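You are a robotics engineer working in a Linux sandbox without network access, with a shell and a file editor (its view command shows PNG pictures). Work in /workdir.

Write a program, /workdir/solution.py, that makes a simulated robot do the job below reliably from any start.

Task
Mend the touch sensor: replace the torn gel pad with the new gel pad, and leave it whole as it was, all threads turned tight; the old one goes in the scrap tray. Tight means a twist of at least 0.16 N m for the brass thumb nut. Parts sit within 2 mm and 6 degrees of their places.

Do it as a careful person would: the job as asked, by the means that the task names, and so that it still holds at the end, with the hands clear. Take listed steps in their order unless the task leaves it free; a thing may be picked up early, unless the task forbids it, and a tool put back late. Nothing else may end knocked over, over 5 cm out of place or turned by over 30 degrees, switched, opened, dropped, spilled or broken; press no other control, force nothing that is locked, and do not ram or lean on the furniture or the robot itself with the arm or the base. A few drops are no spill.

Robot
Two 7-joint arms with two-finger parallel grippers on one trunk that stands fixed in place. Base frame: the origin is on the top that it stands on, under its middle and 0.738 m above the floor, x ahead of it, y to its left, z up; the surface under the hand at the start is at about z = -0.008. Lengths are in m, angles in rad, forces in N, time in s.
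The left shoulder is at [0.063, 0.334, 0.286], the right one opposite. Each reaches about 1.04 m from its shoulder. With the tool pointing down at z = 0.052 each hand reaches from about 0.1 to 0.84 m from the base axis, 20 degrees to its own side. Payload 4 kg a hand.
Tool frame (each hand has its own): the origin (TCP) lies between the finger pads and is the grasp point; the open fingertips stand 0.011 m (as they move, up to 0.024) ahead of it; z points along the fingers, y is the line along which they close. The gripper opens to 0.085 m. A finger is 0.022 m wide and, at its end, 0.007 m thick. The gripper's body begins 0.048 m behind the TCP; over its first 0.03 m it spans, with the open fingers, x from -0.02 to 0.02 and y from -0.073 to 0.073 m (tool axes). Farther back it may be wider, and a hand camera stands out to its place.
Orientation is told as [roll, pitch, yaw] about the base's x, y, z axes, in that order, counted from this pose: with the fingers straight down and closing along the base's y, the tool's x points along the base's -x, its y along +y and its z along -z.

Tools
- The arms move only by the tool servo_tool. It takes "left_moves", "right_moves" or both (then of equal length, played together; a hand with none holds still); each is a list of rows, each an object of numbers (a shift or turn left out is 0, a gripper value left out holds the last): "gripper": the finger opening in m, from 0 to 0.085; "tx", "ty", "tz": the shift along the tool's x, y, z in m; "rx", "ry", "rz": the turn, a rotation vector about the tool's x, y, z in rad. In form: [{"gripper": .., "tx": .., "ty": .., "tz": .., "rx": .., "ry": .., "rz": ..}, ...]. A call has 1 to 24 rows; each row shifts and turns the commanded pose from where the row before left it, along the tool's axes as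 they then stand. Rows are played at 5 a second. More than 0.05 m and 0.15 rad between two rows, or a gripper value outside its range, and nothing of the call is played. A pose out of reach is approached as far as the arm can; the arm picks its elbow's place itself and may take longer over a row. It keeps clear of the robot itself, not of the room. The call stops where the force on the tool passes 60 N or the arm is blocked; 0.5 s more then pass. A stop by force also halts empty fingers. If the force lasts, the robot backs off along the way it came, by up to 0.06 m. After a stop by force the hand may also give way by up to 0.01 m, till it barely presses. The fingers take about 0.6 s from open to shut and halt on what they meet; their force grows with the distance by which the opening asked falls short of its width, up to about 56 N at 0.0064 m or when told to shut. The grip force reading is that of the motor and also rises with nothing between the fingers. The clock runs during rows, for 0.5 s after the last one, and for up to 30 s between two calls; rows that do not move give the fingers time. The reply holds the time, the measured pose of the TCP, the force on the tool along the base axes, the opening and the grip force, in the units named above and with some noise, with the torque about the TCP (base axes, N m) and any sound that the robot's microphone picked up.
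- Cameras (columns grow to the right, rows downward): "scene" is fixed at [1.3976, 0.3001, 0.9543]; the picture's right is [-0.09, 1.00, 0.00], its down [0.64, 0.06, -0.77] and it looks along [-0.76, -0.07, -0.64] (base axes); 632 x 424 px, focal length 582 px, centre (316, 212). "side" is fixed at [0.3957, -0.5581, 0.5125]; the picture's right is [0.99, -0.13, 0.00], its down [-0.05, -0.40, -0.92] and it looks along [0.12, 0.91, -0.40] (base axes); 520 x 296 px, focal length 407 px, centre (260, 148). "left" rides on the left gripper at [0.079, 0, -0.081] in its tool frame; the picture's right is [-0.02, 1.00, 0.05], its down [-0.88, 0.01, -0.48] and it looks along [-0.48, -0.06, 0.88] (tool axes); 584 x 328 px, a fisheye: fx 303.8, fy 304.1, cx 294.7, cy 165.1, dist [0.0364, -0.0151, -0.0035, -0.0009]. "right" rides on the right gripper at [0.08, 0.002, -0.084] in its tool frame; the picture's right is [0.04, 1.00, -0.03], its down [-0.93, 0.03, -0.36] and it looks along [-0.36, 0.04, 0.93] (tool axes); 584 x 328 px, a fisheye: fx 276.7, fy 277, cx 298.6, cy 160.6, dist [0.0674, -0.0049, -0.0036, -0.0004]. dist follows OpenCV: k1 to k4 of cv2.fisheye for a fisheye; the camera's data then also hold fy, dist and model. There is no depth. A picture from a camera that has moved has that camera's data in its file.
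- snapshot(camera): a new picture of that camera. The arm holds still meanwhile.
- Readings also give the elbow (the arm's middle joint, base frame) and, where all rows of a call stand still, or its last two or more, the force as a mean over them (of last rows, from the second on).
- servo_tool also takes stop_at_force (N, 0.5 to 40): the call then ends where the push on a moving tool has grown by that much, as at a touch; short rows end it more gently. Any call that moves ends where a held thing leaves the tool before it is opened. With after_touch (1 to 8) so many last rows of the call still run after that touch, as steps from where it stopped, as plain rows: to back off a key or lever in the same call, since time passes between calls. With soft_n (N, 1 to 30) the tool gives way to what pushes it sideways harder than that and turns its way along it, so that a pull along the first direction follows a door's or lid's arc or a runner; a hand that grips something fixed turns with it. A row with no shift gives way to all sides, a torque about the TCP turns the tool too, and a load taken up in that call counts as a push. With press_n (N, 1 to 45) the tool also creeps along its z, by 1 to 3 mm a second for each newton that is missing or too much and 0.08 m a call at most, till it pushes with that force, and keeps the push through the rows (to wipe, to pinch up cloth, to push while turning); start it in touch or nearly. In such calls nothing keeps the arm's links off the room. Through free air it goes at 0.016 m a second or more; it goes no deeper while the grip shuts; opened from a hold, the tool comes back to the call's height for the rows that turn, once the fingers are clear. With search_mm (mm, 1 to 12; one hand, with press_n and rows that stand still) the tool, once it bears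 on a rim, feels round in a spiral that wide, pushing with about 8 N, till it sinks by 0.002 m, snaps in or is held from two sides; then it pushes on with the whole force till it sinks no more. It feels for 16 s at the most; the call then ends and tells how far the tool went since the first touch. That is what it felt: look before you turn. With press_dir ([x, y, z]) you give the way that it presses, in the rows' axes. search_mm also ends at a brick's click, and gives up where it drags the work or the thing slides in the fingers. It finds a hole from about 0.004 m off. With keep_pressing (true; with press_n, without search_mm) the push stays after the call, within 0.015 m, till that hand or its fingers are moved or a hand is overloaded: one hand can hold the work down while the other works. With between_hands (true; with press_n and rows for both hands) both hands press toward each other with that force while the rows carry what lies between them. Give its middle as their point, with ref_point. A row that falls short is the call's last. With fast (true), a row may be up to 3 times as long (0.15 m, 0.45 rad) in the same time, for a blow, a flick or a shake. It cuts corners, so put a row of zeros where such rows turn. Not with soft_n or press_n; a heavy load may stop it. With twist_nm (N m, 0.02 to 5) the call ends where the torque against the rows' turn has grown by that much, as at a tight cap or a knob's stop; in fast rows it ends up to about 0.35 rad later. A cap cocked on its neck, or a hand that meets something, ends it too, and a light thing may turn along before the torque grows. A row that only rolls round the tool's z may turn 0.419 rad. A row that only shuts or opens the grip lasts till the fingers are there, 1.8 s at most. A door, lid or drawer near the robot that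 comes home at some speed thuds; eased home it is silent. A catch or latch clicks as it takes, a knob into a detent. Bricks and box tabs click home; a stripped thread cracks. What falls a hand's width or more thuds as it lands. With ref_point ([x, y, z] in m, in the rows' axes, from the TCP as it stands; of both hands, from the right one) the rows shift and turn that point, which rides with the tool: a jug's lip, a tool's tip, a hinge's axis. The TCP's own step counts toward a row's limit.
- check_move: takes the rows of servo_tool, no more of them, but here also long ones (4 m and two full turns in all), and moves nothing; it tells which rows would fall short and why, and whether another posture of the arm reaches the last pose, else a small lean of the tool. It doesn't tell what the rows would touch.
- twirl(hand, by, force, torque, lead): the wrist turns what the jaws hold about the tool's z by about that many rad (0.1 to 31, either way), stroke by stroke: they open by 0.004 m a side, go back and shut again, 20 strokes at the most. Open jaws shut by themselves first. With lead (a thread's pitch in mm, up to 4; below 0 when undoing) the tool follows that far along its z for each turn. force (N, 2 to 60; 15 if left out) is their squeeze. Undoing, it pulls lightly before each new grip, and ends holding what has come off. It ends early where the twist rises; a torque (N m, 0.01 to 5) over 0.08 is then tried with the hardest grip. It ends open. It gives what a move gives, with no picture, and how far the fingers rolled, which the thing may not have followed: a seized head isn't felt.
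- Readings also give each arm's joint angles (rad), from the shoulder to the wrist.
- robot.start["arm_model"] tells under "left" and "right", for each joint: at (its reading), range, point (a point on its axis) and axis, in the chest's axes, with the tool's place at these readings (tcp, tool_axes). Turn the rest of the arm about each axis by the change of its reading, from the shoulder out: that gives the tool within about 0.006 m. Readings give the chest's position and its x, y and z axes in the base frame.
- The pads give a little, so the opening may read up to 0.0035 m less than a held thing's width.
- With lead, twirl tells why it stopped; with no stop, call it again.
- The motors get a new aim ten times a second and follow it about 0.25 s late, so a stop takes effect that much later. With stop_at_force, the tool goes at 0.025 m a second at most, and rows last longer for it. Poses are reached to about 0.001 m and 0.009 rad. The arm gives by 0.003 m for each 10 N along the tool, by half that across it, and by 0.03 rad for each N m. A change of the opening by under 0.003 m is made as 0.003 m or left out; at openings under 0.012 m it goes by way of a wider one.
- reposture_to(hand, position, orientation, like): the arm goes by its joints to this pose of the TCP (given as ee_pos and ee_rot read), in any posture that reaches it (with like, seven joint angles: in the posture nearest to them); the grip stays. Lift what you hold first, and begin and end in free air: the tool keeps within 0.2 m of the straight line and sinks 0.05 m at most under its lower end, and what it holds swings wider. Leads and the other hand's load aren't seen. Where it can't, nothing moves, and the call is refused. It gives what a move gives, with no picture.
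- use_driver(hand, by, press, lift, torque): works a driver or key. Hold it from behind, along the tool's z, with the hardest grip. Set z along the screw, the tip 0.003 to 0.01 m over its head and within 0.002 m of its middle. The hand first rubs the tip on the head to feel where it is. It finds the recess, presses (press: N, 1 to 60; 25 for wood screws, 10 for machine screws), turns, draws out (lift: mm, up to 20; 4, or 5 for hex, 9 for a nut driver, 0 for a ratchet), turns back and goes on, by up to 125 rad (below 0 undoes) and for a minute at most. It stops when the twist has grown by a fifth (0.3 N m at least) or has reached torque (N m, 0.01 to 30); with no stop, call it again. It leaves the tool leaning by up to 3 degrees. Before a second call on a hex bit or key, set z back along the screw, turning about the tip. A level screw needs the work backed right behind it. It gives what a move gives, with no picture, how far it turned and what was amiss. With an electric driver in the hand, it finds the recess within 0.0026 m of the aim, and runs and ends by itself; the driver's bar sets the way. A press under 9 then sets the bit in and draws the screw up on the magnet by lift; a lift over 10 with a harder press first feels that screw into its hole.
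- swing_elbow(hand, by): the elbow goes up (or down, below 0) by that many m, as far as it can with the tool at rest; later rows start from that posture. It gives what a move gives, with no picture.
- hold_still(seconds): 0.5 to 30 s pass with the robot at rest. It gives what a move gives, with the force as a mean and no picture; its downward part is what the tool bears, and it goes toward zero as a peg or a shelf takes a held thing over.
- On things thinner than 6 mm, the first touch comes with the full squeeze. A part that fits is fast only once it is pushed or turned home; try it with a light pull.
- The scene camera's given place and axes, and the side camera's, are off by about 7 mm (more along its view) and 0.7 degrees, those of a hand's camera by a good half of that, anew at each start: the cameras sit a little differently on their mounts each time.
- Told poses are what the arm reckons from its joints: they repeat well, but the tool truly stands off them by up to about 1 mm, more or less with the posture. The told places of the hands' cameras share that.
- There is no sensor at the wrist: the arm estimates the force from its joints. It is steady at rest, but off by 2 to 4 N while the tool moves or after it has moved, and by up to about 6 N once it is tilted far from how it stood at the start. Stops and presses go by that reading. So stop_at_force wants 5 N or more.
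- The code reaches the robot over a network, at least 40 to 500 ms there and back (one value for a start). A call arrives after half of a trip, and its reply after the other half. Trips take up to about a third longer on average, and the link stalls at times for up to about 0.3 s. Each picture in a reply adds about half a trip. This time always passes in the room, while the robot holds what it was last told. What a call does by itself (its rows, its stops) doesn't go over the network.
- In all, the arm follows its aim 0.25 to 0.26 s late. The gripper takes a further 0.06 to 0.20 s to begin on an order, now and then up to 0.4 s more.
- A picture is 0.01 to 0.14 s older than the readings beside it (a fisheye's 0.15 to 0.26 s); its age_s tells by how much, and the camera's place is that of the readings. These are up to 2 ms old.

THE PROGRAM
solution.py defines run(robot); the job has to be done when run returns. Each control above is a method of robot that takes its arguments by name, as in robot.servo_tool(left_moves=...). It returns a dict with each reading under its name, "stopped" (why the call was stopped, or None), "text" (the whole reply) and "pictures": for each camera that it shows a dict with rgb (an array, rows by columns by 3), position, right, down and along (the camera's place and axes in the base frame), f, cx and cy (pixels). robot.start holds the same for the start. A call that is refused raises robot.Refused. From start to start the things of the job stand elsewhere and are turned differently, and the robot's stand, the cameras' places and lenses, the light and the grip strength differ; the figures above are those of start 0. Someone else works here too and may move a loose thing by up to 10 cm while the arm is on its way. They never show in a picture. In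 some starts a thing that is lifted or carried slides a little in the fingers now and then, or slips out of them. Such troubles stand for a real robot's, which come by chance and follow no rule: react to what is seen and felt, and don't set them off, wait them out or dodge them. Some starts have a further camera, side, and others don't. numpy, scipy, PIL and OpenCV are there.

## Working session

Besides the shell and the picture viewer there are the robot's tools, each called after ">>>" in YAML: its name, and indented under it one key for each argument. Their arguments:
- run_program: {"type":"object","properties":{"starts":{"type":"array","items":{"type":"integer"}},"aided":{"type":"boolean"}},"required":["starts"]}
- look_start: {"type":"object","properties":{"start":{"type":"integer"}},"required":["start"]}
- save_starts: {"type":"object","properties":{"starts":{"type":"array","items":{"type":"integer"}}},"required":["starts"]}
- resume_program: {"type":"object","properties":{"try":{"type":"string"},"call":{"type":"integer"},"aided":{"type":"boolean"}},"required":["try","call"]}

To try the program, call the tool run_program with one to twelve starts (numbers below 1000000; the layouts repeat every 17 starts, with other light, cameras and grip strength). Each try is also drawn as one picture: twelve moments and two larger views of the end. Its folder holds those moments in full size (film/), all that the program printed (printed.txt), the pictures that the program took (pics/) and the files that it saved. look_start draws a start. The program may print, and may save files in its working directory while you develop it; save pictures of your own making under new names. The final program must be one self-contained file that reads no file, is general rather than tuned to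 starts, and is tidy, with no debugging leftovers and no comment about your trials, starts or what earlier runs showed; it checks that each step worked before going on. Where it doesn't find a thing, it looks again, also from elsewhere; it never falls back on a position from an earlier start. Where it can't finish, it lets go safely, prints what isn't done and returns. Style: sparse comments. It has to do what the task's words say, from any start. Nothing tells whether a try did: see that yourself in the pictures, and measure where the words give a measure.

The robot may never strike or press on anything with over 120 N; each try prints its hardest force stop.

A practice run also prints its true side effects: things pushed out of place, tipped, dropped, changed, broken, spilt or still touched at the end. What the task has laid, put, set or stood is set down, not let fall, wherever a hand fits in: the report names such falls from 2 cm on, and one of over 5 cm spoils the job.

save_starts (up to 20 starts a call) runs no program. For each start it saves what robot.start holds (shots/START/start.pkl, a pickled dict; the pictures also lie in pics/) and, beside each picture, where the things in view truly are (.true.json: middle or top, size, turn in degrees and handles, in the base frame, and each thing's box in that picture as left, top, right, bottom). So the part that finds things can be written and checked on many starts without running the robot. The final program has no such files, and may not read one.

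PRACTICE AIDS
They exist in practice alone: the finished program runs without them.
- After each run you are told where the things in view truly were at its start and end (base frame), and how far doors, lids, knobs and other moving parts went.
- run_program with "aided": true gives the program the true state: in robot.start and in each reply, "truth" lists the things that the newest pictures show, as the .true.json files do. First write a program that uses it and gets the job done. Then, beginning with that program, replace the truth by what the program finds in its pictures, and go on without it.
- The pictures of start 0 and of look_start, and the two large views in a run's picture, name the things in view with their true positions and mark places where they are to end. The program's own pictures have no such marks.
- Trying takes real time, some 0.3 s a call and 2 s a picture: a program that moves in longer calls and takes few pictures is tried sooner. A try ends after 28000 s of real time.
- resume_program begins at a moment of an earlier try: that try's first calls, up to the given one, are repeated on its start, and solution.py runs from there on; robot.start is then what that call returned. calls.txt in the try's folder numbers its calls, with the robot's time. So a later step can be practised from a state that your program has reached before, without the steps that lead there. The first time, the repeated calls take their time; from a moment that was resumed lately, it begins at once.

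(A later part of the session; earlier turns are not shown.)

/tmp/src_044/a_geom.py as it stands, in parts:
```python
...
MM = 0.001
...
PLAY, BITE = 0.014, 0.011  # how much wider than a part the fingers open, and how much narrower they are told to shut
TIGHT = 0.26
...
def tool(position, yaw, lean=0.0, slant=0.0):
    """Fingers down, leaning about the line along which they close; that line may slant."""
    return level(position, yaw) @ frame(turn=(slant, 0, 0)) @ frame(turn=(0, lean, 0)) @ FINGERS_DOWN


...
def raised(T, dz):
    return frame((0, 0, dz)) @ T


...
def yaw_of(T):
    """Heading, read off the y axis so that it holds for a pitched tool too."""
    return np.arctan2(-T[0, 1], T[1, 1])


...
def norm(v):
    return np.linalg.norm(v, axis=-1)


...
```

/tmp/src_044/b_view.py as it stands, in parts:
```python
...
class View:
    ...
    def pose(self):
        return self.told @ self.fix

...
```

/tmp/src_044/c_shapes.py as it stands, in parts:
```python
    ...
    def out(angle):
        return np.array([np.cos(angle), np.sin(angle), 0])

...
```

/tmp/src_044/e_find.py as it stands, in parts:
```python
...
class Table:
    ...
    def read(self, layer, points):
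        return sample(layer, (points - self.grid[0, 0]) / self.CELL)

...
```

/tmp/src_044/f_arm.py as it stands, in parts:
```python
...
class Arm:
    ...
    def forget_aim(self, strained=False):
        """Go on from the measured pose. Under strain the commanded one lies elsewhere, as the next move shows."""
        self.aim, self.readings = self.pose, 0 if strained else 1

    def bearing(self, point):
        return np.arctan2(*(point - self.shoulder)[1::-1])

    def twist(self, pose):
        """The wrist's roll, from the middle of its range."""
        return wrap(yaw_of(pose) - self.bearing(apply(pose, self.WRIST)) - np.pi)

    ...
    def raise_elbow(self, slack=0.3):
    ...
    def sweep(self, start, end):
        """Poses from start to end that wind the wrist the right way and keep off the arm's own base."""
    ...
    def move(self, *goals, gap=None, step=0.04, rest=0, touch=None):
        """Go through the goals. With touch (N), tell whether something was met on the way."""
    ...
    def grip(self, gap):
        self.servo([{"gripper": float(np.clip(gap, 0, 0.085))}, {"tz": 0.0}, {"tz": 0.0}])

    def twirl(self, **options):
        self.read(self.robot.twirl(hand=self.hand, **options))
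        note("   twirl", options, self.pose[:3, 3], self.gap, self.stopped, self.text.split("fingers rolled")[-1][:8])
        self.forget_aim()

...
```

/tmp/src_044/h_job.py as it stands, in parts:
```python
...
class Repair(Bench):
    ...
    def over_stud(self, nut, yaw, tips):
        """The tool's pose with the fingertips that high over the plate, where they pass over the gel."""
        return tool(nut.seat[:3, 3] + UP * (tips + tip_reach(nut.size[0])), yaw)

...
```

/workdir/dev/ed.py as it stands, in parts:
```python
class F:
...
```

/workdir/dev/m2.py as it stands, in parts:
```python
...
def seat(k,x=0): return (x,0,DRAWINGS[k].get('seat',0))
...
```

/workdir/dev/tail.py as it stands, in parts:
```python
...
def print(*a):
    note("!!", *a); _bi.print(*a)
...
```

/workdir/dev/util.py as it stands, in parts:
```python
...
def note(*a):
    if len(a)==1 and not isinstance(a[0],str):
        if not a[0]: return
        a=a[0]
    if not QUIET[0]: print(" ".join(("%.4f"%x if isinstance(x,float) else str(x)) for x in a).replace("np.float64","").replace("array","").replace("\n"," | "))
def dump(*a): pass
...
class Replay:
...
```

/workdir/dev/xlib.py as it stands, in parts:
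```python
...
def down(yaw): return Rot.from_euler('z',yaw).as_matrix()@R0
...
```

View /workdir/runs/044_start226/film.png

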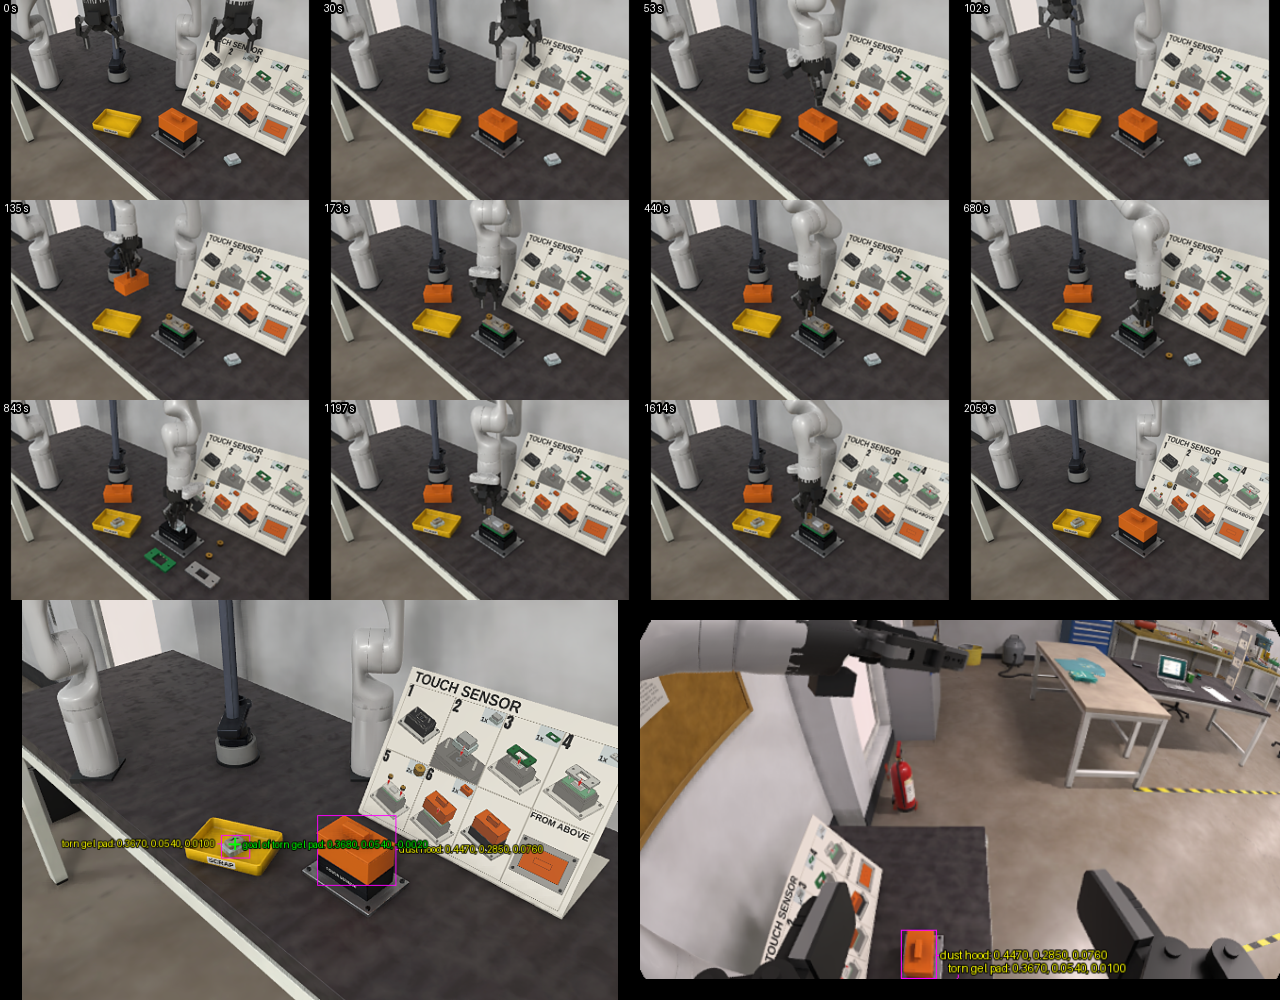

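```bash
cd /workdir && cat > dev/elb.py <<'EOF'
import pickle,glob,sys,numpy as np
np.set_printoptions(precision=2,suppress=True,linewidth=200)
for d in sorted(glob.glob(f'/workdir/runs/{sys.argv[1]}*/rec.pkl')):
    calls=pickle.load(open(d,'rb')); s=calls[0][2]; out=[]; prev=None
    for n,(name,k,r) in enumerate(calls):
        if name=='twirl':
            h=k['hand']; m=s['arm_model'][h]; sh=np.add(s['chest position'],[*m['point'][0][:2],m['point'][1][2]])
            def sw(r):
                w=np.add(r[h+'_ee_pos'],[0,0,0.31])-sh; up=np.cross(w,[0,0,1]); pl=np.cross(w,np.subtract(r[h+'_elbow'],sh))
                return np.arctan2(np.cross(up,pl)@w/np.linalg.norm(w),up@pl)
            out.append(f"{'-' if k['by']<0 else '+'}{n}:{sw(prev):.2f}>{sw(r):.2f}")
        if 'left_ee_pos' in r: prev=r
    print(d.split('/')[-2],' '.join(out))
EOF
python3 dev/elb.py 041; grep -l "blocked" runs/0*/printed.txt; grep -h "blocked" runs/0[2-4]*/printed.txt | cut -c1-150
cat > solution.py <<'EOF'
def run(robot):
    s = robot.start
    print(s["text"][:1500])
    for c in ("scene", "side", "right"):
        robot.snapshot(camera=c)
EOF
```

```text
041_start207 -98:-0.05>0.60 -100:0.61>0.61 -121:-0.02>0.62 -123:0.62>0.62 -128:0.62>0.62 +296:-0.36>-0.33 +298:-0.32>-0.29 +300:-0.29>-0.41 +326:-0.22>-0.18 +328:-0.20>-0.19 +330:-0.19>-0.37
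041_start208 -99:0.06>0.69 -101:0.67>0.64 -106:0.69>0.67 -129:-0.04>0.63 -131:0.67>0.64 -136:0.65>0.66 +387:-0.41>-0.38 +389:-0.38>-0.36 +391:-0.36>-0.34 +393:-0.35>-0.38 +422:-0.38>-0.39 +424:-0.39>-0.37 +426:-0.35>-0.34 +428:-0.34>-0.39
041_start209 -99:0.11>0.69 -101:0.69>0.67 -106:0.72>0.79 -111:0.89>0.74 -134:-0.09>0.63 -136:0.65>0.71 -141:0.71>0.73 +312:-0.35>-0.34 +314:-0.35>-0.36 +316:-0.36>-0.38 +318:-0.38>-0.23 +344:-0.36>-0.37 +346:-0.36>-0.32 +348:-0.32>-0.32 +350:-0.33>-0.23
041_start210 -98:-0.06>0.58 -100:0.61>0.59 -122:-0.19>0.60 -124:0.61>0.60 -129:0.61>0.61 +293:-0.44>-0.40 +295:-0.40>-0.37 +297:-0.38>-0.20 +321:-0.39>-0.38 +323:-0.38>-0.38 +325:-0.36>-0.16
041_start211 -119:0.10>0.71 -121:0.72>0.71 -126:0.72>0.73 -149:-0.06>0.63 -151:0.62>0.61 -156:0.61>0.61 +327:-0.35>-0.36 +329:-0.35>-0.32 +331:-0.33>-0.31 +333:-0.32>-0.16 +359:-0.35>-0.32 +361:-0.33>-0.31 +363:-0.32>-0.31 +365:-0.31>-0.26
041_start212 -97:-0.09>0.64 -99:0.65>0.65 -104:0.66>0.65 -109:0.66>0.66 -132:-0.12>0.66 -134:0.65>0.65 -139:0.67>0.67 +349:-0.29>-0.28 +351:-0.28>-0.26 +353:-0.26>-0.26 +355:-0.25>-0.09 +381:-0.28>-0.28 +383:-0.26>-0.24 +385:-0.25>-0.25 +387:-0.24>-0.08
041_start213 -98:0.03>0.62 -100:0.64>0.61 -105:0.62>0.61 -127:0.01>0.53 -129:0.55>0.53 -134:0.54>0.56 -139:0.57>0.57 +343:-0.33>-0.30 +345:-0.30>-0.28 +347:-0.28>-0.26 +349:-0.27>0.03 +373:-0.31>-0.28 +375:-0.29>-0.28 +377:-0.29>-0.25 +379:-0.27>-0.16
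041_start214 -96:0.08>0.67 -98:0.66>0.63 -103:0.64>0.62 -129:-0.05>0.63 -131:0.63>0.64 +296:-0.32>-0.27 +298:-0.28>-0.27 +300:-0.26>-0.13 +324:-0.37>-0.36 +326:-0.36>-0.35 +328:-0.34>-0.02
041_start216 -99:0.04>0.63 -101:0.63>0.62 -106:0.62>0.62 -111:0.66>0.65 -135:-0.06>0.59 -137:0.59>0.58 -142:0.58>0.58 -147:0.57>0.58 +341:-0.34>-0.32 +343:-0.31>-0.29 +345:-0.29>-0.27 +347:-0.27>-0.17 +372:-0.41>-0.41 +374:-0.40>-0.39 +376:-0.38>-0.36 +378:-0.37>-0.24
041_start217 -97:0.07>0.64 -99:0.65>0.61 -121:-0.01>0.59 -123:0.59>0.60 -128:0.60>0.60 +323:-0.33>-0.30 +325:-0.29>-0.27 +327:-0.27>-0.27 +353:-0.30>-0.29 +355:-0.28>-0.27 +357:-0.27>-0.28
041_start3056 -97:0.01>0.63 -99:0.64>0.61 -121:-0.07>0.59 -123:0.58>0.59 -128:0.59>0.59 +302:-0.33>-0.28 +304:-0.30>-0.28 +306:-0.27>-0.33 +331:-0.31>-0.28 +333:-0.28>-0.28 +335:-0.27>-0.36
041_start4063 -101:0.04>0.59 -103:0.63>0.60 -108:0.66>0.60 -113:0.65>0.63 -137:0.01>0.65 -139:0.64>0.66 -144:0.66>0.70 +313:-0.24>-0.34 +315:-0.34>-0.35 +317:-0.36>-0.35 +319:-0.35>-0.48 +346:-0.39>-0.37 +348:-0.37>-0.35 +350:-0.36>-0.34 +352:-0.34>-0.39
runs/020_start110/printed.txt
runs/026_start173/printed.txt
runs/044_start226/printed.txt
first thumb nut: stopped in row 6 (left hand): the arm was blocked (upper arm on something outside); the commanded pose is now the measured one
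clamp plate: stopped in row 5 (left hand): the arm was blocked (forearm on something outside); the commanded pose is now the measured one
clamp plate: stopped in row 3 (left hand): the arm was blocked; the commanded pose is now the measured one
clamp plate: stopped in row 6 (left hand): the arm was blocked (forearm on something outside); the commanded pose is now the measured one
clamp plate: stopped in row 6 (left hand): the arm was blocked (forearm on something outside); the commanded pose is now the measured one
clamp plate: stopped in row 5 (left hand): the arm was blocked (forearm on something outside); the commanded pose is now the measured one
clamp plate: stopped in row 6 (left hand): the arm was blocked (forearm on something outside); the commanded pose is now the measured one
clamp plate: stopped in row 5 (left hand): the arm was blocked (forearm on something outside); the commanded pose is now the measured one
clamp plate: stopped in row 8 (left hand): the arm was blocked (forearm on something outside); the commanded pose is now the measured one
first thumb nut: stopped in row 2 (left hand): the arm was blocked (upper arm on something outside); the commanded pose is now the measured one
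Trying to fit the first thumb nut: stopped in row 3 (left hand): the arm was blocked (upper arm on something outside); the commanded pose is now the m
```

>>> resume_program:
  try: "044_start226"
  call: 348

```text
start 226: the program ran to its end; ended at 1439 s after 3 calls; force stops 0; side effects: ts nut1 is still touched; touch sensor leaflet is still touched; picture: runs/045_start226/film.png
truly, at the start (base frame, m): new gel pad middle [0.549, 0.465, 0.006], turned 112.0 degrees; dust hood middle [0.447, 0.285, 0.076], turned 47.0 degrees; scrap tray top [0.368, 0.054, -0.002], turned 71.0 degrees; leaflet middle [0.304, 0.542, 0.135], turned 49.0 degrees; scrap tray middle [0.368, 0.054, 0.008], turned 71.0 degrees
truly, at the end (base frame, m): new gel pad middle [0.446, 0.285, 0.06], turned -133.0 degrees; light ring middle [0.447, 0.285, 0.056], turned 47.0 degrees; clamp plate middle [0.447, 0.285, 0.064], turned 47.0 degrees; brass thumb nut middle [0.419, 0.256, 0.076], turned -16.0 degrees; brass thumb nut middle [0.474, 0.315, 0.076], turned -14.0 degrees; dust hood middle [0.177, 0.029, 0.029], turned -89.0 degrees; torn gel pad middle [0.367, 0.054, 0.01], turned -49.0 degrees; scrap tray top [0.368, 0.054, -0.002], turned 71.0 degrees; scrap tray middle [0.368, 0.054, 0.008], turned 71.0 degrees; leaflet middle [0.307, 0.538, 0.135], turned 48.0 degrees
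t: 1438.2
left_ee_pos: [0.4188, 0.257, 0.0999]
left_ee_rot: [0.008, 0.007, -1.414]
left_contact_force: [-1.1, -1.0, 0.0]
left_moment: [-0.24, 0.28, 0.05]
left_finger_gap: 0.022
left_grasp_force: 35.7
left_joint angles: [-0.592, 1.326, -1.735, 2.049, 1.288, 1.607, 3.075]
left_elbow: [0.3903, 0.5678, 0.394]
right_ee_pos: [0.3758, 0.0426, 0.7876]
right_ee_rot: [-0.002, 1.202, -2.272]
right_contact_force: [-0.5, -1.0, -2.0]
right_moment: [0.55, -0.01, 0.22]
right_finger_gap: 0.0853
right_grasp_force: 0.1
right_joint angles: [0.885, -0.11, 0.021, 1.009, -0.009, 1.04, 0.01]
right_elbow: [0.0351, -0.3692, 0.7041]
the left upper arm leant on something, up to 64 N
chest position: [-0.0, -0.0003, 0.2857]
chest axes: [[1.0, 0.0, 0.0002], [0.0, 1.0, 0.0007], [-0.0002, -0.0007, 1.0]]
hardest press of base, trunk or arm so far: 62 N
stops so far: 1
stopped: the arm was blocked (upper arm on something outside); the commanded pose is now the measured one
fingers rolled: 5.986
strokes: 5
```

```bash
cd /workdir && cp /tmp/final_044.py solution.py; ls runs | tail -2; ls runs/045*/pics
```

```text
044_start229
045_start226
392_scene.json
392_scene.png
393_side.json
393_side.png
394_right.json
394_right.png
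```

```bash
cd /workdir; cmp solution.py /tmp/final_044.py && echo final; python3 -c "
from PIL import Image
a=[Image.open(f'runs/045_start226/pics/{n}.png').convert('RGB') for n in ('392_scene','393_side','394_right')]
W=Image.new('RGB',(632+520+584,424)); x=0
for i in a: W.paste(i,(x,0)); x+=i.width
W.save('/tmp/a.png')"; cat > dev/lean.py <<'EOF'
import pickle,glob,sys,re,numpy as np
for d in sorted(glob.glob('/workdir/runs/0[2-9]*/rec.pkl')):
    if len(sys.argv)>1 and not d.split('/')[-2].startswith(sys.argv[1]): continue
    calls=pickle.load(open(d,'rb'))
    hits=[(n,name,l) for n,(name,k,r) in enumerate(calls) for l in r.get('text','').split('\n') if 'leant' in l]
    if hits: print(d.split('/')[-2],hits[:4],len(hits))
EOF
python3 dev/lean.py
```

```text
final
020_start110 [(169, 'servo_tool', 'the left upper arm leant on something, up to 68 N'), (170, 'servo_tool', 'the left upper arm leant on something, up to 18 N'), (172, 'servo_tool', 'the left upper arm leant on something, up to 64 N'), (173, 'servo_tool', 'the left upper arm leant on something, up to 13 N')] 5
027_start114 [(171, 'servo_tool', 'the left forearm leant on something, up to 11 N'), (172, 'servo_tool', 'the left forearm leant on something, up to 5 N'), (216, 'servo_tool', 'the left forearm leant on something, up to 12 N'), (217, 'servo_tool', 'the left forearm leant on something, up to 5 N')] 5
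```

View /tmp/a.png

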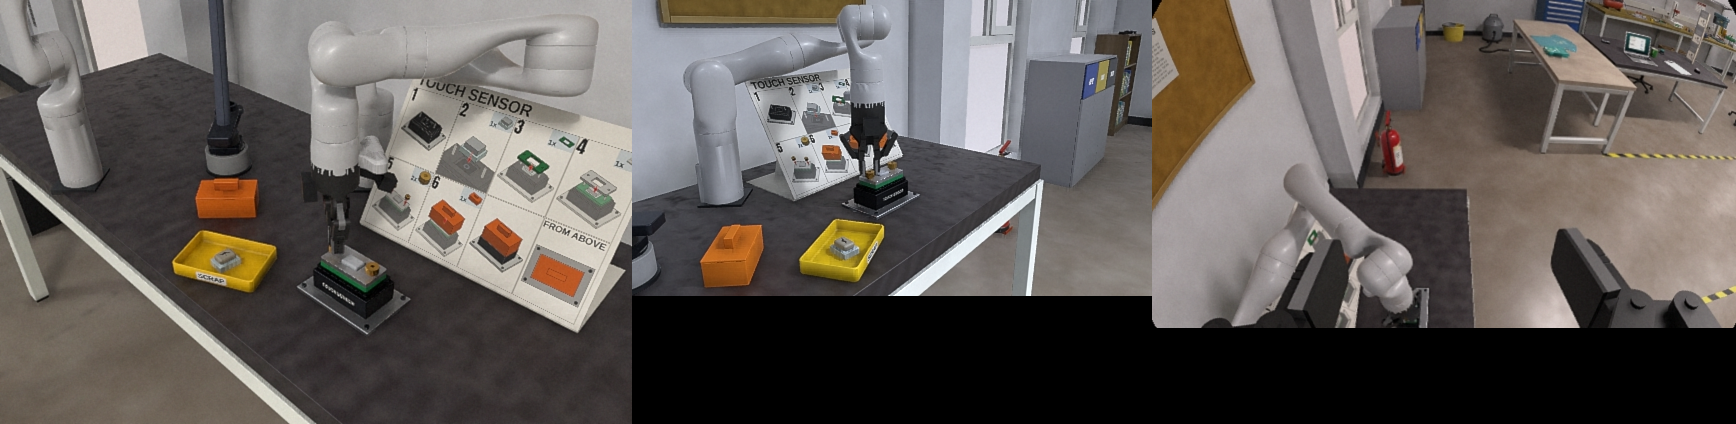

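```bash
cd /workdir && cat > dev/elb2.py <<'EOF'
import pickle,glob,sys,numpy as np,re
np.set_printoptions(precision=2,suppress=True,linewidth=200)
for d in sorted(glob.glob(f'/workdir/runs/{sys.argv[1]}*/rec.pkl')):
    calls=pickle.load(open(d,'rb')); s=calls[0][2]; prev=None; print(d.split('/')[-2]); print(s['arm_model']['left']['range'])
    for n,(name,k,r) in enumerate(calls):
        if name=='twirl':
            h=k['hand']
            print(n,k['by'],'yaw %.2f > %.2f'%(prev[h+'_ee_rot'][2],r[h+'_ee_rot'][2]),np.array(prev[h+'_joint angles']),np.array(r[h+'_joint angles']),re.findall(r'(?:rolled|strokes): (\S+)',r['text']),round(r['t']-prev['t']),(r['stopped'] or '')[:40])
        if 'left_ee_pos' in r: prev=r
EOF
python3 dev/elb2.py 041_start209; python3 dev/elb2.py 041_start4063;  python3 dev/elb2.py 041_start207; python3 dev/elb2.py 040_start | grep -E 'twist|start' | cut -c1-170
```

```text
041_start209
[[-3.05433, 3.05433], [-2.19911, 2.19911], [-3.05433, 3.05433], [0.03491, 2.53073], [-3.05433, 3.05433], [-2.04204, 2.04204], [-3.05433, 3.05433]]
99 -31.0 yaw 2.91 > 0.47 [ 0.4   0.46  0.28  2.08 -0.21  0.63  0.25] [ 0.99  0.72  1.19  2.09 -0.85  0.94 -2.93] ['-16.406', '6'] 76 
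101 -31.0 yaw 0.46 > 0.46 [ 0.98  0.72  1.18  2.09 -0.86  0.94 -2.92] [ 0.98  0.7   1.16  2.09 -0.83  0.93 -2.95] ['-12.566', '5'] 68 
106 -31.0 yaw 0.46 > 0.64 [ 1.    0.73  1.22  2.1  -0.87  0.95 -2.9 ] [ 1.03  0.77  1.28  2.09 -0.89  1.01 -3.06] ['-12.741', '5'] 68 
111 -31.0 yaw 0.64 > 0.46 [ 1.05  0.84  1.37  2.09 -0.96  1.1  -2.97] [ 1.03  0.74  1.26  2.09 -0.87  0.99 -2.9 ] ['-6.109', '3'] 34 it has come off its thread and is still 
134 -31.0 yaw -3.11 > 0.55 [-0.06  0.54 -0.13  1.91  0.11  0.7  -0.17] [ 0.7   0.73  1.04  1.93 -0.78  0.97 -2.97] ['-16.232', '6'] 75 
136 -31.0 yaw 0.56 > 0.56 [ 0.72  0.74  1.06  1.94 -0.81  0.96 -2.95] [ 0.75  0.77  1.12  1.95 -0.84  0.99 -2.93] ['-12.566', '5'] 69 
141 -31.0 yaw 0.56 > 0.56 [ 0.76  0.77  1.13  1.94 -0.84  0.99 -2.93] [ 0.78  0.77  1.16  1.94 -0.83  1.02 -2.93] ['-9.425', '4'] 50 it has come off its thread and is still 
312 12.5 yaw 1.11 > 1.18 [-0.36  0.61 -0.58  1.91  0.47  0.76  1.54] [-0.36  0.6  -0.57  1.93  0.47  0.73  1.48] ['12.497', '6'] 58 
314 12.5 yaw 1.18 > 1.23 [-0.36  0.61 -0.57  1.9   0.46  0.77  1.5 ] [-0.36  0.62 -0.59  1.88  0.48  0.8   1.42] ['12.497', '6'] 60 
316 12.5 yaw 1.23 > 1.30 [-0.38  0.61 -0.6   1.9   0.48  0.77  1.42] [-0.39  0.62 -0.62  1.9   0.5   0.77  1.33] ['12.497', '6'] 60 
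318 12.5 yaw 1.30 > 2.03 [-0.39  0.62 -0.62  1.9   0.5   0.77  1.34] [-0.23  0.57 -0.38  1.89  0.31  0.74  0.78] ['5.288', '5'] 38 the twist at the wrist rose to the torqu
344 12.5 yaw 1.13 > 1.19 [-0.27  0.55 -0.65  2.05  0.52  0.7   1.3 ] [-0.27  0.56 -0.66  2.05  0.53  0.71  1.22] ['12.497', '6'] 60 
346 12.5 yaw 1.19 > 1.25 [-0.27  0.55 -0.66  2.05  0.53  0.71  1.22] [-0.23  0.53 -0.6   2.07  0.48  0.67  1.2 ] ['12.497', '6'] 59 
348 12.5 yaw 1.25 > 1.33 [-0.24  0.53 -0.6   2.06  0.48  0.68  1.21] [-0.23  0.53 -0.6   2.07  0.49  0.67  1.12] ['12.497', '6'] 60 
350 12.5 yaw 1.33 > 1.99 [-0.25  0.54 -0.61  2.05  0.47  0.7   1.14] [-0.11  0.5  -0.41  2.04  0.31  0.68  0.65] ['5.637', '5'] 38 the twist at the wrist rose to the torqu
041_start4063
[[-3.05433, 3.05433], [-2.19911, 2.19911], [-3.05433, 3.05433], [0.03491, 2.53073], [-3.05433, 3.05433], [-2.04204, 2.04204], [-3.05433, 3.05433]]
101 -31.0 yaw 2.80 > 0.16 [ 0.42  0.56  0.1   1.86 -0.08  0.72  0.07] [ 0.96  0.73  0.97  1.88 -0.76  0.95 -2.94] ['-16.232', '6'] 76 
103 -31.0 yaw 0.16 > 0.15 [ 0.99  0.76  1.    1.88 -0.78  0.96 -2.92] [ 0.97  0.73  0.97  1.88 -0.76  0.94 -2.93] ['-12.566', '5'] 69 
108 -31.0 yaw 0.15 > 0.16 [ 1.01  0.76  1.04  1.88 -0.79  0.98 -2.9 ] [ 0.98  0.73  0.98  1.87 -0.75  0.96 -2.94] ['-12.566', '5'] 68 
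113 -31.0 yaw 0.16 > 0.16 [ 1.    0.76  1.03  1.88 -0.79  0.99 -2.9 ] [ 1.    0.73  1.02  1.88 -0.76  0.97 -2.93] ['-3.142', '2'] 19 it has come off its thread and is still 
137 -31.0 yaw 3.05 > 0.26 [ 0.23  0.64  0.05  1.7  -0.04  0.8  -0.08] [ 0.77  0.81  0.95  1.71 -0.74  1.04 -2.96] ['-16.057', '6'] 76 
139 -31.0 yaw 0.26 > 0.26 [ 0.77  0.81  0.94  1.72 -0.76  1.02 -2.95] [ 0.78  0.82  0.97  1.71 -0.77  1.04 -2.95] ['-12.566', '5'] 68 
144 -31.0 yaw 0.26 > 0.26 [ 0.79  0.81  0.97  1.72 -0.77  1.03 -2.95] [ 0.81  0.82  1.02  1.71 -0.79  1.07 -2.93] ['-12.566', '5'] 66 it has come off its thread and is still 
313 12.5 yaw 0.99 > 1.05 [-0.02  0.67 -0.35  1.69  0.29  0.83  1.69] [-0.12  0.7  -0.5   1.7   0.43  0.84  1.52] ['12.497', '6'] 59 
315 12.5 yaw 1.05 > 1.10 [-0.11  0.7  -0.5   1.69  0.43  0.86  1.52] [-0.12  0.7  -0.51  1.7   0.45  0.85  1.44] ['12.497', '6'] 59 
317 12.5 yaw 1.10 > 1.17 [-0.12  0.71 -0.52  1.67  0.44  0.88  1.46] [-0.11  0.72 -0.51  1.67  0.43  0.89  1.4 ] ['12.497', '6'] 58 
319 12.5 yaw 1.17 > 0.50 [-0.12  0.7  -0.51  1.68  0.43  0.87  1.4 ] [-0.21  0.76 -0.68  1.67  0.58  0.93  1.95] ['4.398', '4'] 29 the twist at the wrist rose to the torqu
346 12.5 yaw 0.99 > 1.04 [-0.06  0.66 -0.61  1.84  0.5   0.81  1.34] [-0.04  0.65 -0.58  1.84  0.48  0.8   1.3 ] ['12.497', '6'] 59 
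348 12.5 yaw 1.05 > 1.10 [-0.04  0.65 -0.58  1.84  0.48  0.81  1.3 ] [-0.02  0.65 -0.56  1.83  0.46  0.81  1.26] ['12.497', '6'] 59 
350 12.5 yaw 1.10 > 1.17 [-0.03  0.64 -0.56  1.83  0.46  0.81  1.26] [-0.01  0.64 -0.54  1.83  0.45  0.8   1.21] ['12.497', '6'] 59 
352 12.5 yaw 1.17 > 0.92 [-0.02  0.64 -0.54  1.84  0.44  0.79  1.21] [-0.06  0.66 -0.61  1.83  0.5   0.82  1.42] ['4.119', '4'] 28 the twist at the wrist rose to the torqu
041_start207
[[-3.05433, 3.05433], [-2.19911, 2.19911], [-3.05433, 3.05433], [0.03491, 2.53073], [-3.05433, 3.05433], [-2.04204, 2.04204], [-3.05433, 3.05433]]
98 -31.0 yaw 3.07 > 0.27 [ 0.08  0.7  -0.04  1.6   0.04  0.84 -0.07] [ 0.61  0.83  0.88  1.63 -0.73  1.03 -2.92] ['-16.057', '6'] 74 
100 -31.0 yaw 0.27 > 0.28 [ 0.62  0.84  0.88  1.62 -0.72  1.04 -2.93] [ 0.62  0.83  0.89  1.63 -0.73  1.04 -2.94] ['-9.425', '4'] 50 it has come off its thread and is still 
121 -31.0 yaw 3.08 > 0.28 [ 0.02  0.8   0.01  1.38 -0.    0.96  0.06] [ 0.44  0.9   0.83  1.42 -0.72  1.12 -2.92] ['-12.933', '6'] 68 
123 -31.0 yaw 0.28 > 0.28 [ 0.44  0.91  0.83  1.41 -0.71  1.13 -2.92] [ 0.45  0.91  0.83  1.42 -0.7   1.11 -2.92] ['-12.566', '5'] 70 
128 -31.0 yaw 0.28 > 0.28 [ 0.44  0.91  0.83  1.4  -0.7   1.14 -2.92] [ 0.44  0.9   0.83  1.39 -0.69  1.15 -2.93] ['-9.425', '4'] 50 it has come off its thread and is still 
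296 12.5 yaw 1.54 > 1.59 [-0.23  0.85 -0.44  1.37  0.39  1.01  1.31] [-0.2   0.85 -0.39  1.35  0.33  1.02  1.31] ['12.497', '6'] 60 
298 12.5 yaw 1.59 > 1.65 [-0.2   0.84 -0.38  1.37  0.33  1.    1.3 ] [-0.18  0.83 -0.35  1.37  0.31  1.    1.26] ['12.497', '6'] 60 
300 12.5 yaw 1.65 > 1.07 [-0.18  0.82 -0.35  1.38  0.31  0.99  1.25] [-0.26  0.86 -0.5   1.36  0.43  1.03  1.75] ['7.54', '5'] 42 the twist at the wrist rose to the torqu
326 12.5 yaw 2.06 > 2.12 [-0.07  0.73 -0.3   1.59  0.26  0.86  0.76] [-0.03  0.72 -0.25  1.6   0.24  0.85  0.71] ['12.497', '6'] 58 
328 12.5 yaw 2.12 > 2.17 [-0.05  0.71 -0.26  1.59  0.23  0.87  0.73] [-0.04  0.72 -0.24  1.58  0.2   0.87  0.7 ] ['12.497', '6'] 60 
330 12.5 yaw 2.17 > 1.21 [-0.04  0.71 -0.24  1.59  0.2   0.86  0.69] [-0.19  0.76 -0.5   1.58  0.42  0.91  1.48] ['8.238', '5'] 42 the twist at the wrist rose to the torqu
040_start10044
312 12.5 yaw 1.19 > 0.69 [-0.2   0.71 -0.5   1.65  0.41  0.89  1.49] [-0.28  0.75 -0.64  1.64  0.52  0.94  1.9 ] ['10.507', '6'] 55 the twist at the wrist rose to the tor
341 12.5 yaw 1.19 > 0.66 [-0.11  0.64 -0.54  1.81  0.44  0.81  1.3 ] [-0.19  0.68 -0.68  1.81  0.56  0.85  1.72] ['10.856', '6'] 56 the twist at the wrist rose to the tor
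040_start1022
303 12.5 yaw 0.07 > 0.29 [ 0.67  0.52 -0.88  2.21  0.66  0.69  1.06] [ 0.71  0.51 -0.82  2.2   0.6   0.68  0.9 ] ['10.123', '6'] 54 the twist at the wrist rose to the tor
332 12.5 yaw 0.06 > 0.26 [ 0.67  0.63 -0.81  1.98  0.64  0.8   1.23] [ 0.7   0.61 -0.76  1.99  0.6   0.77  1.06] ['9.791', '6'] 54 the twist at the wrist rose to the torq
040_start11015
316 12.5 yaw 1.72 > 2.64 [-0.15  0.86 -0.31  1.25  0.27  1.06  1.23] [-0.04  0.84 -0.08  1.26  0.07  1.04  0.44] ['2.147', '4'] 25 the twist at the wrist rose to the torq
346 12.5 yaw 1.22 > 2.15 [-0.17  0.78 -0.47  1.49  0.4   0.96  1.51] [-0.03  0.74 -0.23  1.5   0.19  0.92  0.73] ['1.798', '4'] 25 the twist at the wrist rose to the torq
040_start2038
378 12.5 yaw 2.67 > 2.33 [ 1.54  0.58  0.23  1.82 -0.18  0.76 -1.7 ] [ 1.59  0.58  0.3   1.83 -0.24  0.76 -1.98] ['3.892', '3'] 28 the twist at the wrist rose to the torq
411 12.5 yaw 2.68 > 2.03 [ 1.45  0.45  0.16  2.08 -0.12  0.63 -1.67] [ 1.57  0.46  0.34  2.08 -0.25  0.65 -2.19] ['4.224', '4'] 29 the twist at the wrist rose to the torq
040_start3056
040_start4063
040_start5017
308 12.5 yaw 0.06 > 0.04 [ 0.65  0.53 -0.9   2.2   0.65  0.69  1.09] [ 0.65  0.54 -0.9   2.19  0.65  0.7   1.1 ] ['10.14', '6'] 56 the twist at the wrist rose to the torq
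337 12.5 yaw 0.07 > 0.04 [ 0.67  0.64 -0.82  1.97  0.64  0.81  1.23] [ 0.67  0.64 -0.82  1.97  0.65  0.82  1.24] ['10.332', '6'] 56 the twist at the wrist rose to the tor
040_start6033
356 12.5 yaw 2.67 > -2.51 [ 1.54  0.58  0.23  1.83 -0.18  0.76 -1.69] [ 1.33  0.58 -0.1   1.82  0.09  0.74 -0.85] ['4.869', '4'] 37 the twist at the wrist rose to the tor
386 12.5 yaw 2.69 > -2.44 [ 1.45  0.45  0.17  2.08 -0.14  0.62 -1.63] [ 1.19  0.46 -0.17  2.07  0.12  0.62 -0.74] ['5.096', '5'] 38 the twist at the wrist rose to the tor
040_start7015
300 12.5 yaw 1.17 > 1.29 [ 0.47  0.44  1.09  2.4  -0.69  0.64 -0.81] [ 0.39  0.4   0.97  2.4  -0.62  0.59 -0.77] ['3.91', '4'] 28 the twist at the wrist rose to the torqu
329 12.5 yaw 1.17 > 1.24 [ 0.08  0.47  0.72  2.19 -0.51  0.66 -0.97] [ 0.05  0.46  0.68  2.18 -0.47  0.65 -0.95] ['4.014', '4'] 28 the twist at the wrist rose to the torq
040_start8009
301 12.5 yaw 0.07 > 0.25 [ 0.66  0.53 -0.89  2.2   0.66  0.69  1.06] [ 0.69  0.51 -0.83  2.21  0.62  0.66  0.92] ['10.123', '6'] 54 the twist at the wrist rose to the tor
330 12.5 yaw 0.06 > 0.33 [ 0.66  0.63 -0.82  1.99  0.65  0.79  1.23] [ 0.7   0.61 -0.75  1.98  0.58  0.77  1.03] ['9.774', '6'] 54 the twist at the wrist rose to the torq
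040_start808080
370 12.5 yaw 2.67 > 2.90 [ 1.54  0.44  0.24  2.09 -0.18  0.63 -1.65] [ 1.43  0.44  0.11  2.08 -0.09  0.62 -1.5 ] ['10.053', '6'] 54 the twist at the wrist rose to the tor
399 12.5 yaw 2.68 > 2.75 [ 1.28  0.37  0.17  2.21 -0.12  0.56 -1.49] [ 1.33  0.36  0.22  2.23 -0.15  0.55 -1.38] ['10.14', '6'] 55 the twist at the wrist rose to the torq
040_start9030
302 12.5 yaw 1.68 > 1.05 [-0.18  0.82 -0.35  1.38  0.3   0.99  1.24] [-0.26  0.86 -0.5   1.37  0.43  1.02  1.77] ['7.54', '5'] 43 the twist at the wrist rose to the torqu
331 12.5 yaw 1.14 > 2.54 [-0.2   0.76 -0.52  1.58  0.44  0.92  1.54] [ 0.01  0.7  -0.15  1.59  0.11  0.85  0.41] ['7.871', '6'] 52 the twist at the wrist rose to the torq
```

```bash
cd /workdir && cat > dev/elb3.py <<'EOF'
import pickle,glob,sys,numpy as np,re
np.set_printoptions(precision=2,suppress=True,linewidth=200)
wrap=lambda a:(a+np.pi)%(2*np.pi)-np.pi
rows=[];un=[]
for d in sorted(glob.glob(f'/workdir/runs/{sys.argv[1]}*/rec.pkl')):
    calls=pickle.load(open(d,'rb')); s=calls[0][2]; prev=None; tot=0
    if 'arm_model' not in s: continue
    for n,(name,k,r) in enumerate(calls):
        if name=='twirl':
            h=k['hand']; m=s['arm_model'][h]; sh=np.add(s['chest position'],[*m['point'][0][:2],m['point'][1][2]])
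            def sw(r):
                w=np.add(r[h+'_ee_pos'],[0,0,0.31])-sh; up=np.cross(w,[0,0,1]); pl=np.cross(w,np.subtract(r[h+'_elbow'],sh))
                return np.arctan2(np.cross(up,pl)@w/np.linalg.norm(w),up@pl)
            def tw(r):
                w=np.array(r[h+'_ee_pos'])-sh; j=r[h+'_joint angles'][6]
                return j+wrap(-(r[h+'_ee_rot'][2]-np.arctan2(w[1],w[0])-np.pi)-j)
            ro,st=re.findall(r'(?:rolled|strokes): (\S+)',r['text']); ro=float(ro)
            if k['by']>0:
                tot+=ro
                if r['stopped']:
                    rows.append((tw(r),f"{d.split('/')[-2]:18s} {n} from {tw(prev):.2f} rolled {ro:.2f} strokes {st} to {tw(r):.2f} back {(tw(prev)+ro-tw(r))/np.pi:.2f}pi j7 {r[h+'_joint angles'][6]:.2f} sw {sw(r):.2f} total {tot:.1f} t {r['t']-prev['t']:.0f} {r['stopped'][:20]}")); tot=0
            else: un.append((round(sw(r),2),round(r[h+'_elbow'][2],2),round(tw(r),2),d.split('/')[-2],n))
        if 'left_ee_pos' in r: prev=r
rows.sort()
print(len(rows))
for _,l in rows[:12]+rows[12:-22:6]+rows[-22:]: print(l)
print(sorted(un)[-8:])
EOF
python3 dev/elb3.py '0[1-4]' | sed 's/np.float64//g'
```

```text
147
040_start2038      378 from -4.42 rolled 3.89 strokes 3 to -4.08 back 1.13pi j7 -1.98 sw -0.15 total 41.4 t 28 the twist at the wri
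040_start2038      411 from -4.49 rolled 4.22 strokes 4 to -3.84 back 1.14pi j7 -2.19 sw -0.14 total 41.7 t 29 the twist at the wri
019_start147       369 from 1.56 rolled 1.05 strokes 3 to -3.48 back 1.94pi j7 -2.03 sw -0.50 total 31.0 t 14 the twist at the wri
019_start151       358 from -4.43 rolled 1.17 strokes 3 to -2.88 back -0.12pi j7 -2.96 sw -0.27 total 43.7 t 14 the twist at the wri
016_start134       356 from -4.45 rolled 1.17 strokes 3 to -2.83 back -0.15pi j7 -2.94 sw -0.31 total 43.7 t 15 the twist at the wri
022_start168       353 from -4.38 rolled 1.69 strokes 3 to -0.56 back -0.68pi j7 0.20 sw 0.32 total 44.2 t 24 the twist at the wri
019_start152       316 from 1.51 rolled 11.83 strokes 7 to -0.20 back 4.31pi j7 -0.15 sw 0.04 total 41.8 t 67 the twist at the wri
016_start128       355 from 1.51 rolled 11.89 strokes 7 to -0.09 back 4.29pi j7 -0.05 sw 0.01 total 41.9 t 66 the twist at the wri
019_start145       339 from 1.52 rolled 11.83 strokes 7 to -0.09 back 4.28pi j7 -0.06 sw 0.02 total 41.8 t 66 the twist at the wri
041_start213       349 from 1.50 rolled 2.25 strokes 4 to -0.02 back 1.20pi j7 0.01 sw 0.03 total 39.7 t 26 the twist at the wri
019_start145       310 from 1.60 rolled 11.89 strokes 7 to 0.00 back 4.29pi j7 0.02 sw 0.03 total 41.9 t 66 the twist at the wri
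016_start135       340 from 1.94 rolled 11.52 strokes 7 to 0.00 back 4.28pi j7 0.01 sw -0.02 total 41.5 t 66 the twist at the wri
041_start214       328 from 1.92 rolled 11.52 strokes 7 to 0.03 back 4.27pi j7 0.06 sw -0.02 total 36.5 t 65 the twist at the wri
018_start143       296 from 1.23 rolled 3.12 strokes 4 to 0.28 back 1.30pi j7 0.22 sw -0.07 total 45.6 t 27 the twist at the wri
022_start160       340 from 1.72 rolled 2.60 strokes 4 to 0.43 back 1.24pi j7 0.36 sw -0.11 total 45.1 t 26 the twist at the wri
040_start9030      331 from 1.90 rolled 7.87 strokes 6 to 0.49 back 2.95pi j7 0.41 sw -0.13 total 32.9 t 52 the twist at the wri
012_start7         292 from 1.78 rolled 2.86 strokes 4 to 0.65 back 1.27pi j7 0.53 sw -0.14 total 45.3 t 27 the twist at the wri
016_start135       308 from 1.52 rolled 11.50 strokes 7 to 0.71 back 3.92pi j7 0.63 sw -0.14 total 41.5 t 65 the twist at the wri
022_start159       294 from 1.91 rolled 4.94 strokes 5 to 0.80 back 1.93pi j7 0.65 sw -0.18 total 34.9 t 38 the twist at the wri
022_start169       365 from 1.52 rolled 11.62 strokes 7 to 0.85 back 3.91pi j7 0.74 sw -0.15 total 41.6 t 66 the twist at the wri
018_start143       326 from 1.60 rolled 3.21 strokes 4 to 0.88 back 1.25pi j7 0.63 sw -0.24 total 45.7 t 28 the twist at the wri
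041_start209       350 from 1.61 rolled 5.64 strokes 5 to 0.95 back 2.01pi j7 0.65 sw -0.23 total 43.1 t 38 the twist at the wri
022_start160       371 from 1.60 rolled 2.32 strokes 4 to 1.13 back 0.89pi j7 0.85 sw -0.26 total 44.8 t 25 the twist at the wri
012_start7         380 from 1.12 rolled 2.95 strokes 4 to 1.26 back 0.90pi j7 0.96 sw -0.26 total 45.4 t 26 the twist at the wri
019_start147       314 from 1.66 rolled 0.72 strokes 2 to 1.44 back 0.30pi j7 -0.83 sw -0.28 total 30.7 t 14 the twist at the wri
041_start217       327 from 1.54 rolled 10.05 strokes 6 to 1.52 back 3.21pi j7 1.35 sw -0.27 total 35.0 t 54 the twist at the wri
016_start127       362 from 1.41 rolled 0.04 strokes 2 to 1.57 back -0.04pi j7 1.28 sw -0.28 total 42.5 t 11 the twist at the wri
040_start808080    370 from -4.45 rolled 10.05 strokes 6 to 1.60 back 1.27pi j7 -1.50 sw -0.03 total 35.0 t 54 the twist at the wri
016_start133       315 from 1.74 rolled 7.09 strokes 5 to 1.78 back 2.24pi j7 1.38 sw -0.38 total 37.1 t 41 the twist at the wri
018_start140       345 from 1.78 rolled 0.73 strokes 2 to 1.84 back 0.21pi j7 1.38 sw -0.35 total 43.2 t 14 the twist at the wri
022_start157       312 from 1.92 rolled 0.73 strokes 2 to 1.92 back 0.23pi j7 1.52 sw -0.36 total 43.2 t 14 the twist at the wri
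041_start208       428 from 1.75 rolled 4.10 strokes 4 to 2.03 back 1.21pi j7 1.53 sw -0.39 total 41.6 t 28 the twist at the wri
041_start207       300 from 1.48 rolled 7.54 strokes 5 to 2.06 back 2.22pi j7 1.75 sw -0.41 total 32.5 t 42 the twist at the wri
022_start158       372 from 1.68 rolled 3.25 strokes 6 to 2.06 back 0.91pi j7 1.53 sw -0.38 total 45.7 t 35 the twist at the wri
012_start3         281 from 1.53 rolled 4.40 strokes 4 to 2.07 back 1.23pi j7 1.76 sw -0.41 total 34.4 t 28 the twist at the wri
025_start155       473 from 1.80 rolled 7.43 strokes 5 to 2.07 back 2.28pi j7 1.31 sw -0.51 total 37.4 t 42 the twist at the wri
022_start156       302 from 1.52 rolled 4.40 strokes 4 to 2.07 back 1.22pi j7 1.76 sw -0.41 total 34.4 t 29 the twist at the wri
040_start9030      302 from 1.46 rolled 7.54 strokes 5 to 2.08 back 2.20pi j7 1.77 sw -0.41 total 32.5 t 43 the twist at the wri
019_start139       324 from 1.53 rolled 4.40 strokes 4 to 2.10 back 1.22pi j7 1.77 sw -0.40 total 34.4 t 29 the twist at the wri
040_start10044     341 from 1.70 rolled 10.86 strokes 6 to 2.23 back 3.29pi j7 1.72 sw -0.44 total 35.9 t 56 the twist at the wri
025_start155       501 from 1.89 rolled 7.54 strokes 5 to 2.25 back 2.28pi j7 1.55 sw -0.57 total 37.5 t 41 the twist at the wri
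040_start10044     312 from 1.83 rolled 10.51 strokes 6 to 2.33 back 3.19pi j7 1.90 sw -0.45 total 35.5 t 55 the twist at the wri
041_start4063      319 from 1.76 rolled 4.40 strokes 4 to 2.44 back 1.18pi j7 1.95 sw -0.48 total 41.9 t 29 the twist at the wri
022_start156       330 from 1.96 rolled 4.05 strokes 4 to 2.48 back 1.12pi j7 2.02 sw -0.49 total 34.0 t 29 the twist at the wri
019_start139       353 from 1.96 rolled 4.05 strokes 4 to 2.50 back 1.12pi j7 2.03 sw -0.49 total 34.0 t 29 the twist at the wri
012_start0         320 from 1.65 rolled 1.17 strokes 3 to 3.02 back -0.06pi j7 2.34 sw -0.61 total 43.7 t 14 the twist at the wri
022_start153       376 from 1.67 rolled 1.17 strokes 3 to 3.04 back -0.06pi j7 2.37 sw -0.62 total 43.7 t 14 the twist at the wri
018_start136       334 from 1.82 rolled 1.17 strokes 3 to 3.19 back -0.06pi j7 2.56 sw -0.64 total 43.7 t 14 the twist at the wri
022_start154       328 from 1.81 rolled 1.17 strokes 3 to 3.26 back -0.09pi j7 2.63 sw -0.64 total 31.2 t 14 the twist at the wri
012_start0         288 from 1.83 rolled 1.17 strokes 3 to 3.31 back -0.10pi j7 2.67 sw -0.66 total 43.7 t 15 the twist at the wri
018_start136       366 from 1.68 rolled 1.27 strokes 3 to 3.37 back -0.13pi j7 2.63 sw -0.69 total 43.8 t 15 the twist at the wri
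022_start153       344 from 1.82 rolled 1.27 strokes 3 to 3.37 back -0.09pi j7 2.73 sw -0.68 total 43.8 t 14 the twist at the wri
018_start137       307 from 1.80 rolled 1.69 strokes 3 to 3.60 back -0.03pi j7 2.92 sw -0.71 total 31.7 t 16 the twist at the wri
[((1.21), 0.51, (1.87), '010_start11', 117), ((1.21), 0.51, (1.87), '015_start113', 117), ((1.21), 0.51, (1.88), '018_start130', 126), ((1.22), 0.51, (1.87), '010_start11', 121), ((1.22), 0.51, (1.88), '019_start147', 134), ((1.23), 0.5, (1.87), '040_start7015', 125), ((1.24), 0.5, (1.86), '027_start113', 123), ((1.24), 0.5, (1.87), '040_start7015', 130)]
```

```bash
cd /workdir/dev && cat > /tmp/e.py <<'EOF'
from ed import F
f=F('h_job.py')
f.r('''        for _ in range(8):
            arm.move(self.over_stud(nut, yaw_of(arm.pose), 7.5 * MM))
            arm.twirl(by=12.5, lead=1.0, torque=TIGHT, force=30)
''','''        # Single strokes keep the wrist off the end of its range, where the elbow would swing down.
        start = self.over_stud(nut, arm.bearing(nut.seat[:3, 3]) + np.pi + STROKE / 2, 7.5 * MM)
        for _ in range(30):
            arm.move(*arm.sweep(arm.aim, start)[1:])
            arm.twirl(by=STROKE, lead=1.0, torque=TIGHT, force=30)
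''')
f.r('''        arm.grip(arm.gap + PLAY)
        arm.move(raised(arm.aim, 0.04), step=0.01)''','''        arm.grip(arm.gap + PLAY)
        arm.raise_elbow(0.8)
        arm.move(raised(arm.aim, 0.04), step=0.01)''')
F('a_geom.py').r("TIGHT = 0.26\n","TIGHT, STROKE = 0.26, 3.0  # N m asked of a nut, and rad that it is turned in one grip\n")
EOF
PYTHONPATH=. python3 /tmp/e.py && cat > t37.py <<'EOF'
from util import *
for run in ('041_start209','040_start2038','040_start7015','040_start1022'):
    r=Replay(run); job=Repair(r)
    n=[n for n,(name,k,d) in enumerate(r.calls) if name=='twirl' and k['by']>0][0]
    arm=job.arms[r.calls[n][1]['hand']=='right']; arm.read(r.calls[n-2][2]); arm.forget_aim()
    p=arm.pose[:3,3]; start=tool(p,arm.bearing(p)+np.pi+1.5); way=arm.sweep(arm.aim,start)
    print(run,arm.hand,np.round([arm.twist(T) for T in way],2),'max off mm',round(max(norm(T[:3,3]-p) for T in way)/MM,2))
EOF
python3 t37.py
```

```text
041_start209 left [-2.   -1.75 -1.5  -1.25 -1.   -0.75 -0.5  -0.25  0.    0.25  0.5   0.75  1.    1.25  1.5 ] max off mm 2.29
040_start2038 right [-2.04 -1.81 -1.57 -1.34 -1.1  -0.86 -0.63 -0.39 -0.15  0.08  0.32  0.55  0.79  1.03  1.26  1.5 ] max off mm 2.19
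040_start7015 right [-1.74 -1.49 -1.24 -0.99 -0.74 -0.5  -0.25  0.    0.25  0.5   0.75  1.    1.25  1.5 ] max off mm 0.45
040_start1022 left [-1.87 -1.63 -1.39 -1.15 -0.91 -0.67 -0.43 -0.19  0.06  0.3   0.54  0.78  1.02  1.26  1.5 ] max off mm 0.47
```

```bash
cd /workdir/dev && cat > /tmp/e.py <<'EOF'
from ed import F
f=F('h_job.py')
f.r('''        start = self.over_stud(nut, arm.bearing(nut.seat[:3, 3]) + np.pi + STROKE / 2, 7.5 * MM)
        for _ in range(30):
            arm.move(*arm.sweep(arm.aim, start)[1:])
''','''        wound_back = arm.bearing(nut.seat[:3, 3]) + np.pi + STROKE / 2
        for _ in range(30):
            arm.move(*arm.sweep(*(self.over_stud(nut, yaw, 7.5 * MM) for yaw in (yaw_of(arm.pose), wound_back))))
''')
EOF
PYTHONPATH=. python3 /tmp/e.py; cd .. && grep -n -A19 'def screw_on' src/h_job.py && python3 dev/build.py final && python3 dev/lint.py; awk 'length>120' solution.py; python3 dev/build.py
```

```text
252:    def screw_on(self, nut, pose):
253-        arm = self.arm
254-        # The thread is started under a light push, before the fingers first let go.
255-        arm.press(5, roll=1.8)
256-        self.held, nut.pose = None, pose @ inv(self.grasp.pose)
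257-        arm.grip(nut.size[0] + 0.01)
258-        arm.forget_aim(strained=True)
259-        # Single strokes keep the wrist off the end of its range, where the elbow would swing down.
260-        wound_back = arm.bearing(nut.seat[:3, 3]) + np.pi + STROKE / 2
261-        for _ in range(30):
262-            arm.move(*arm.sweep(*(self.over_stud(nut, yaw, 7.5 * MM) for yaw in (yaw_of(arm.pose), wound_back))))
263-            arm.twirl(by=STROKE, lead=1.0, torque=TIGHT, force=30)
264-            nut.fastened = "twist" in arm.stopped
265-            if arm.stopped:
266-                break
267-        arm.grip(nut.size[0] + PLAY)
268-        arm.move(raised(arm.aim, 0.03), step=0.01)
269-
270-    # ------------------------------------------------------------ the steps
271-
1771 lines
unused run
1833 lines
```

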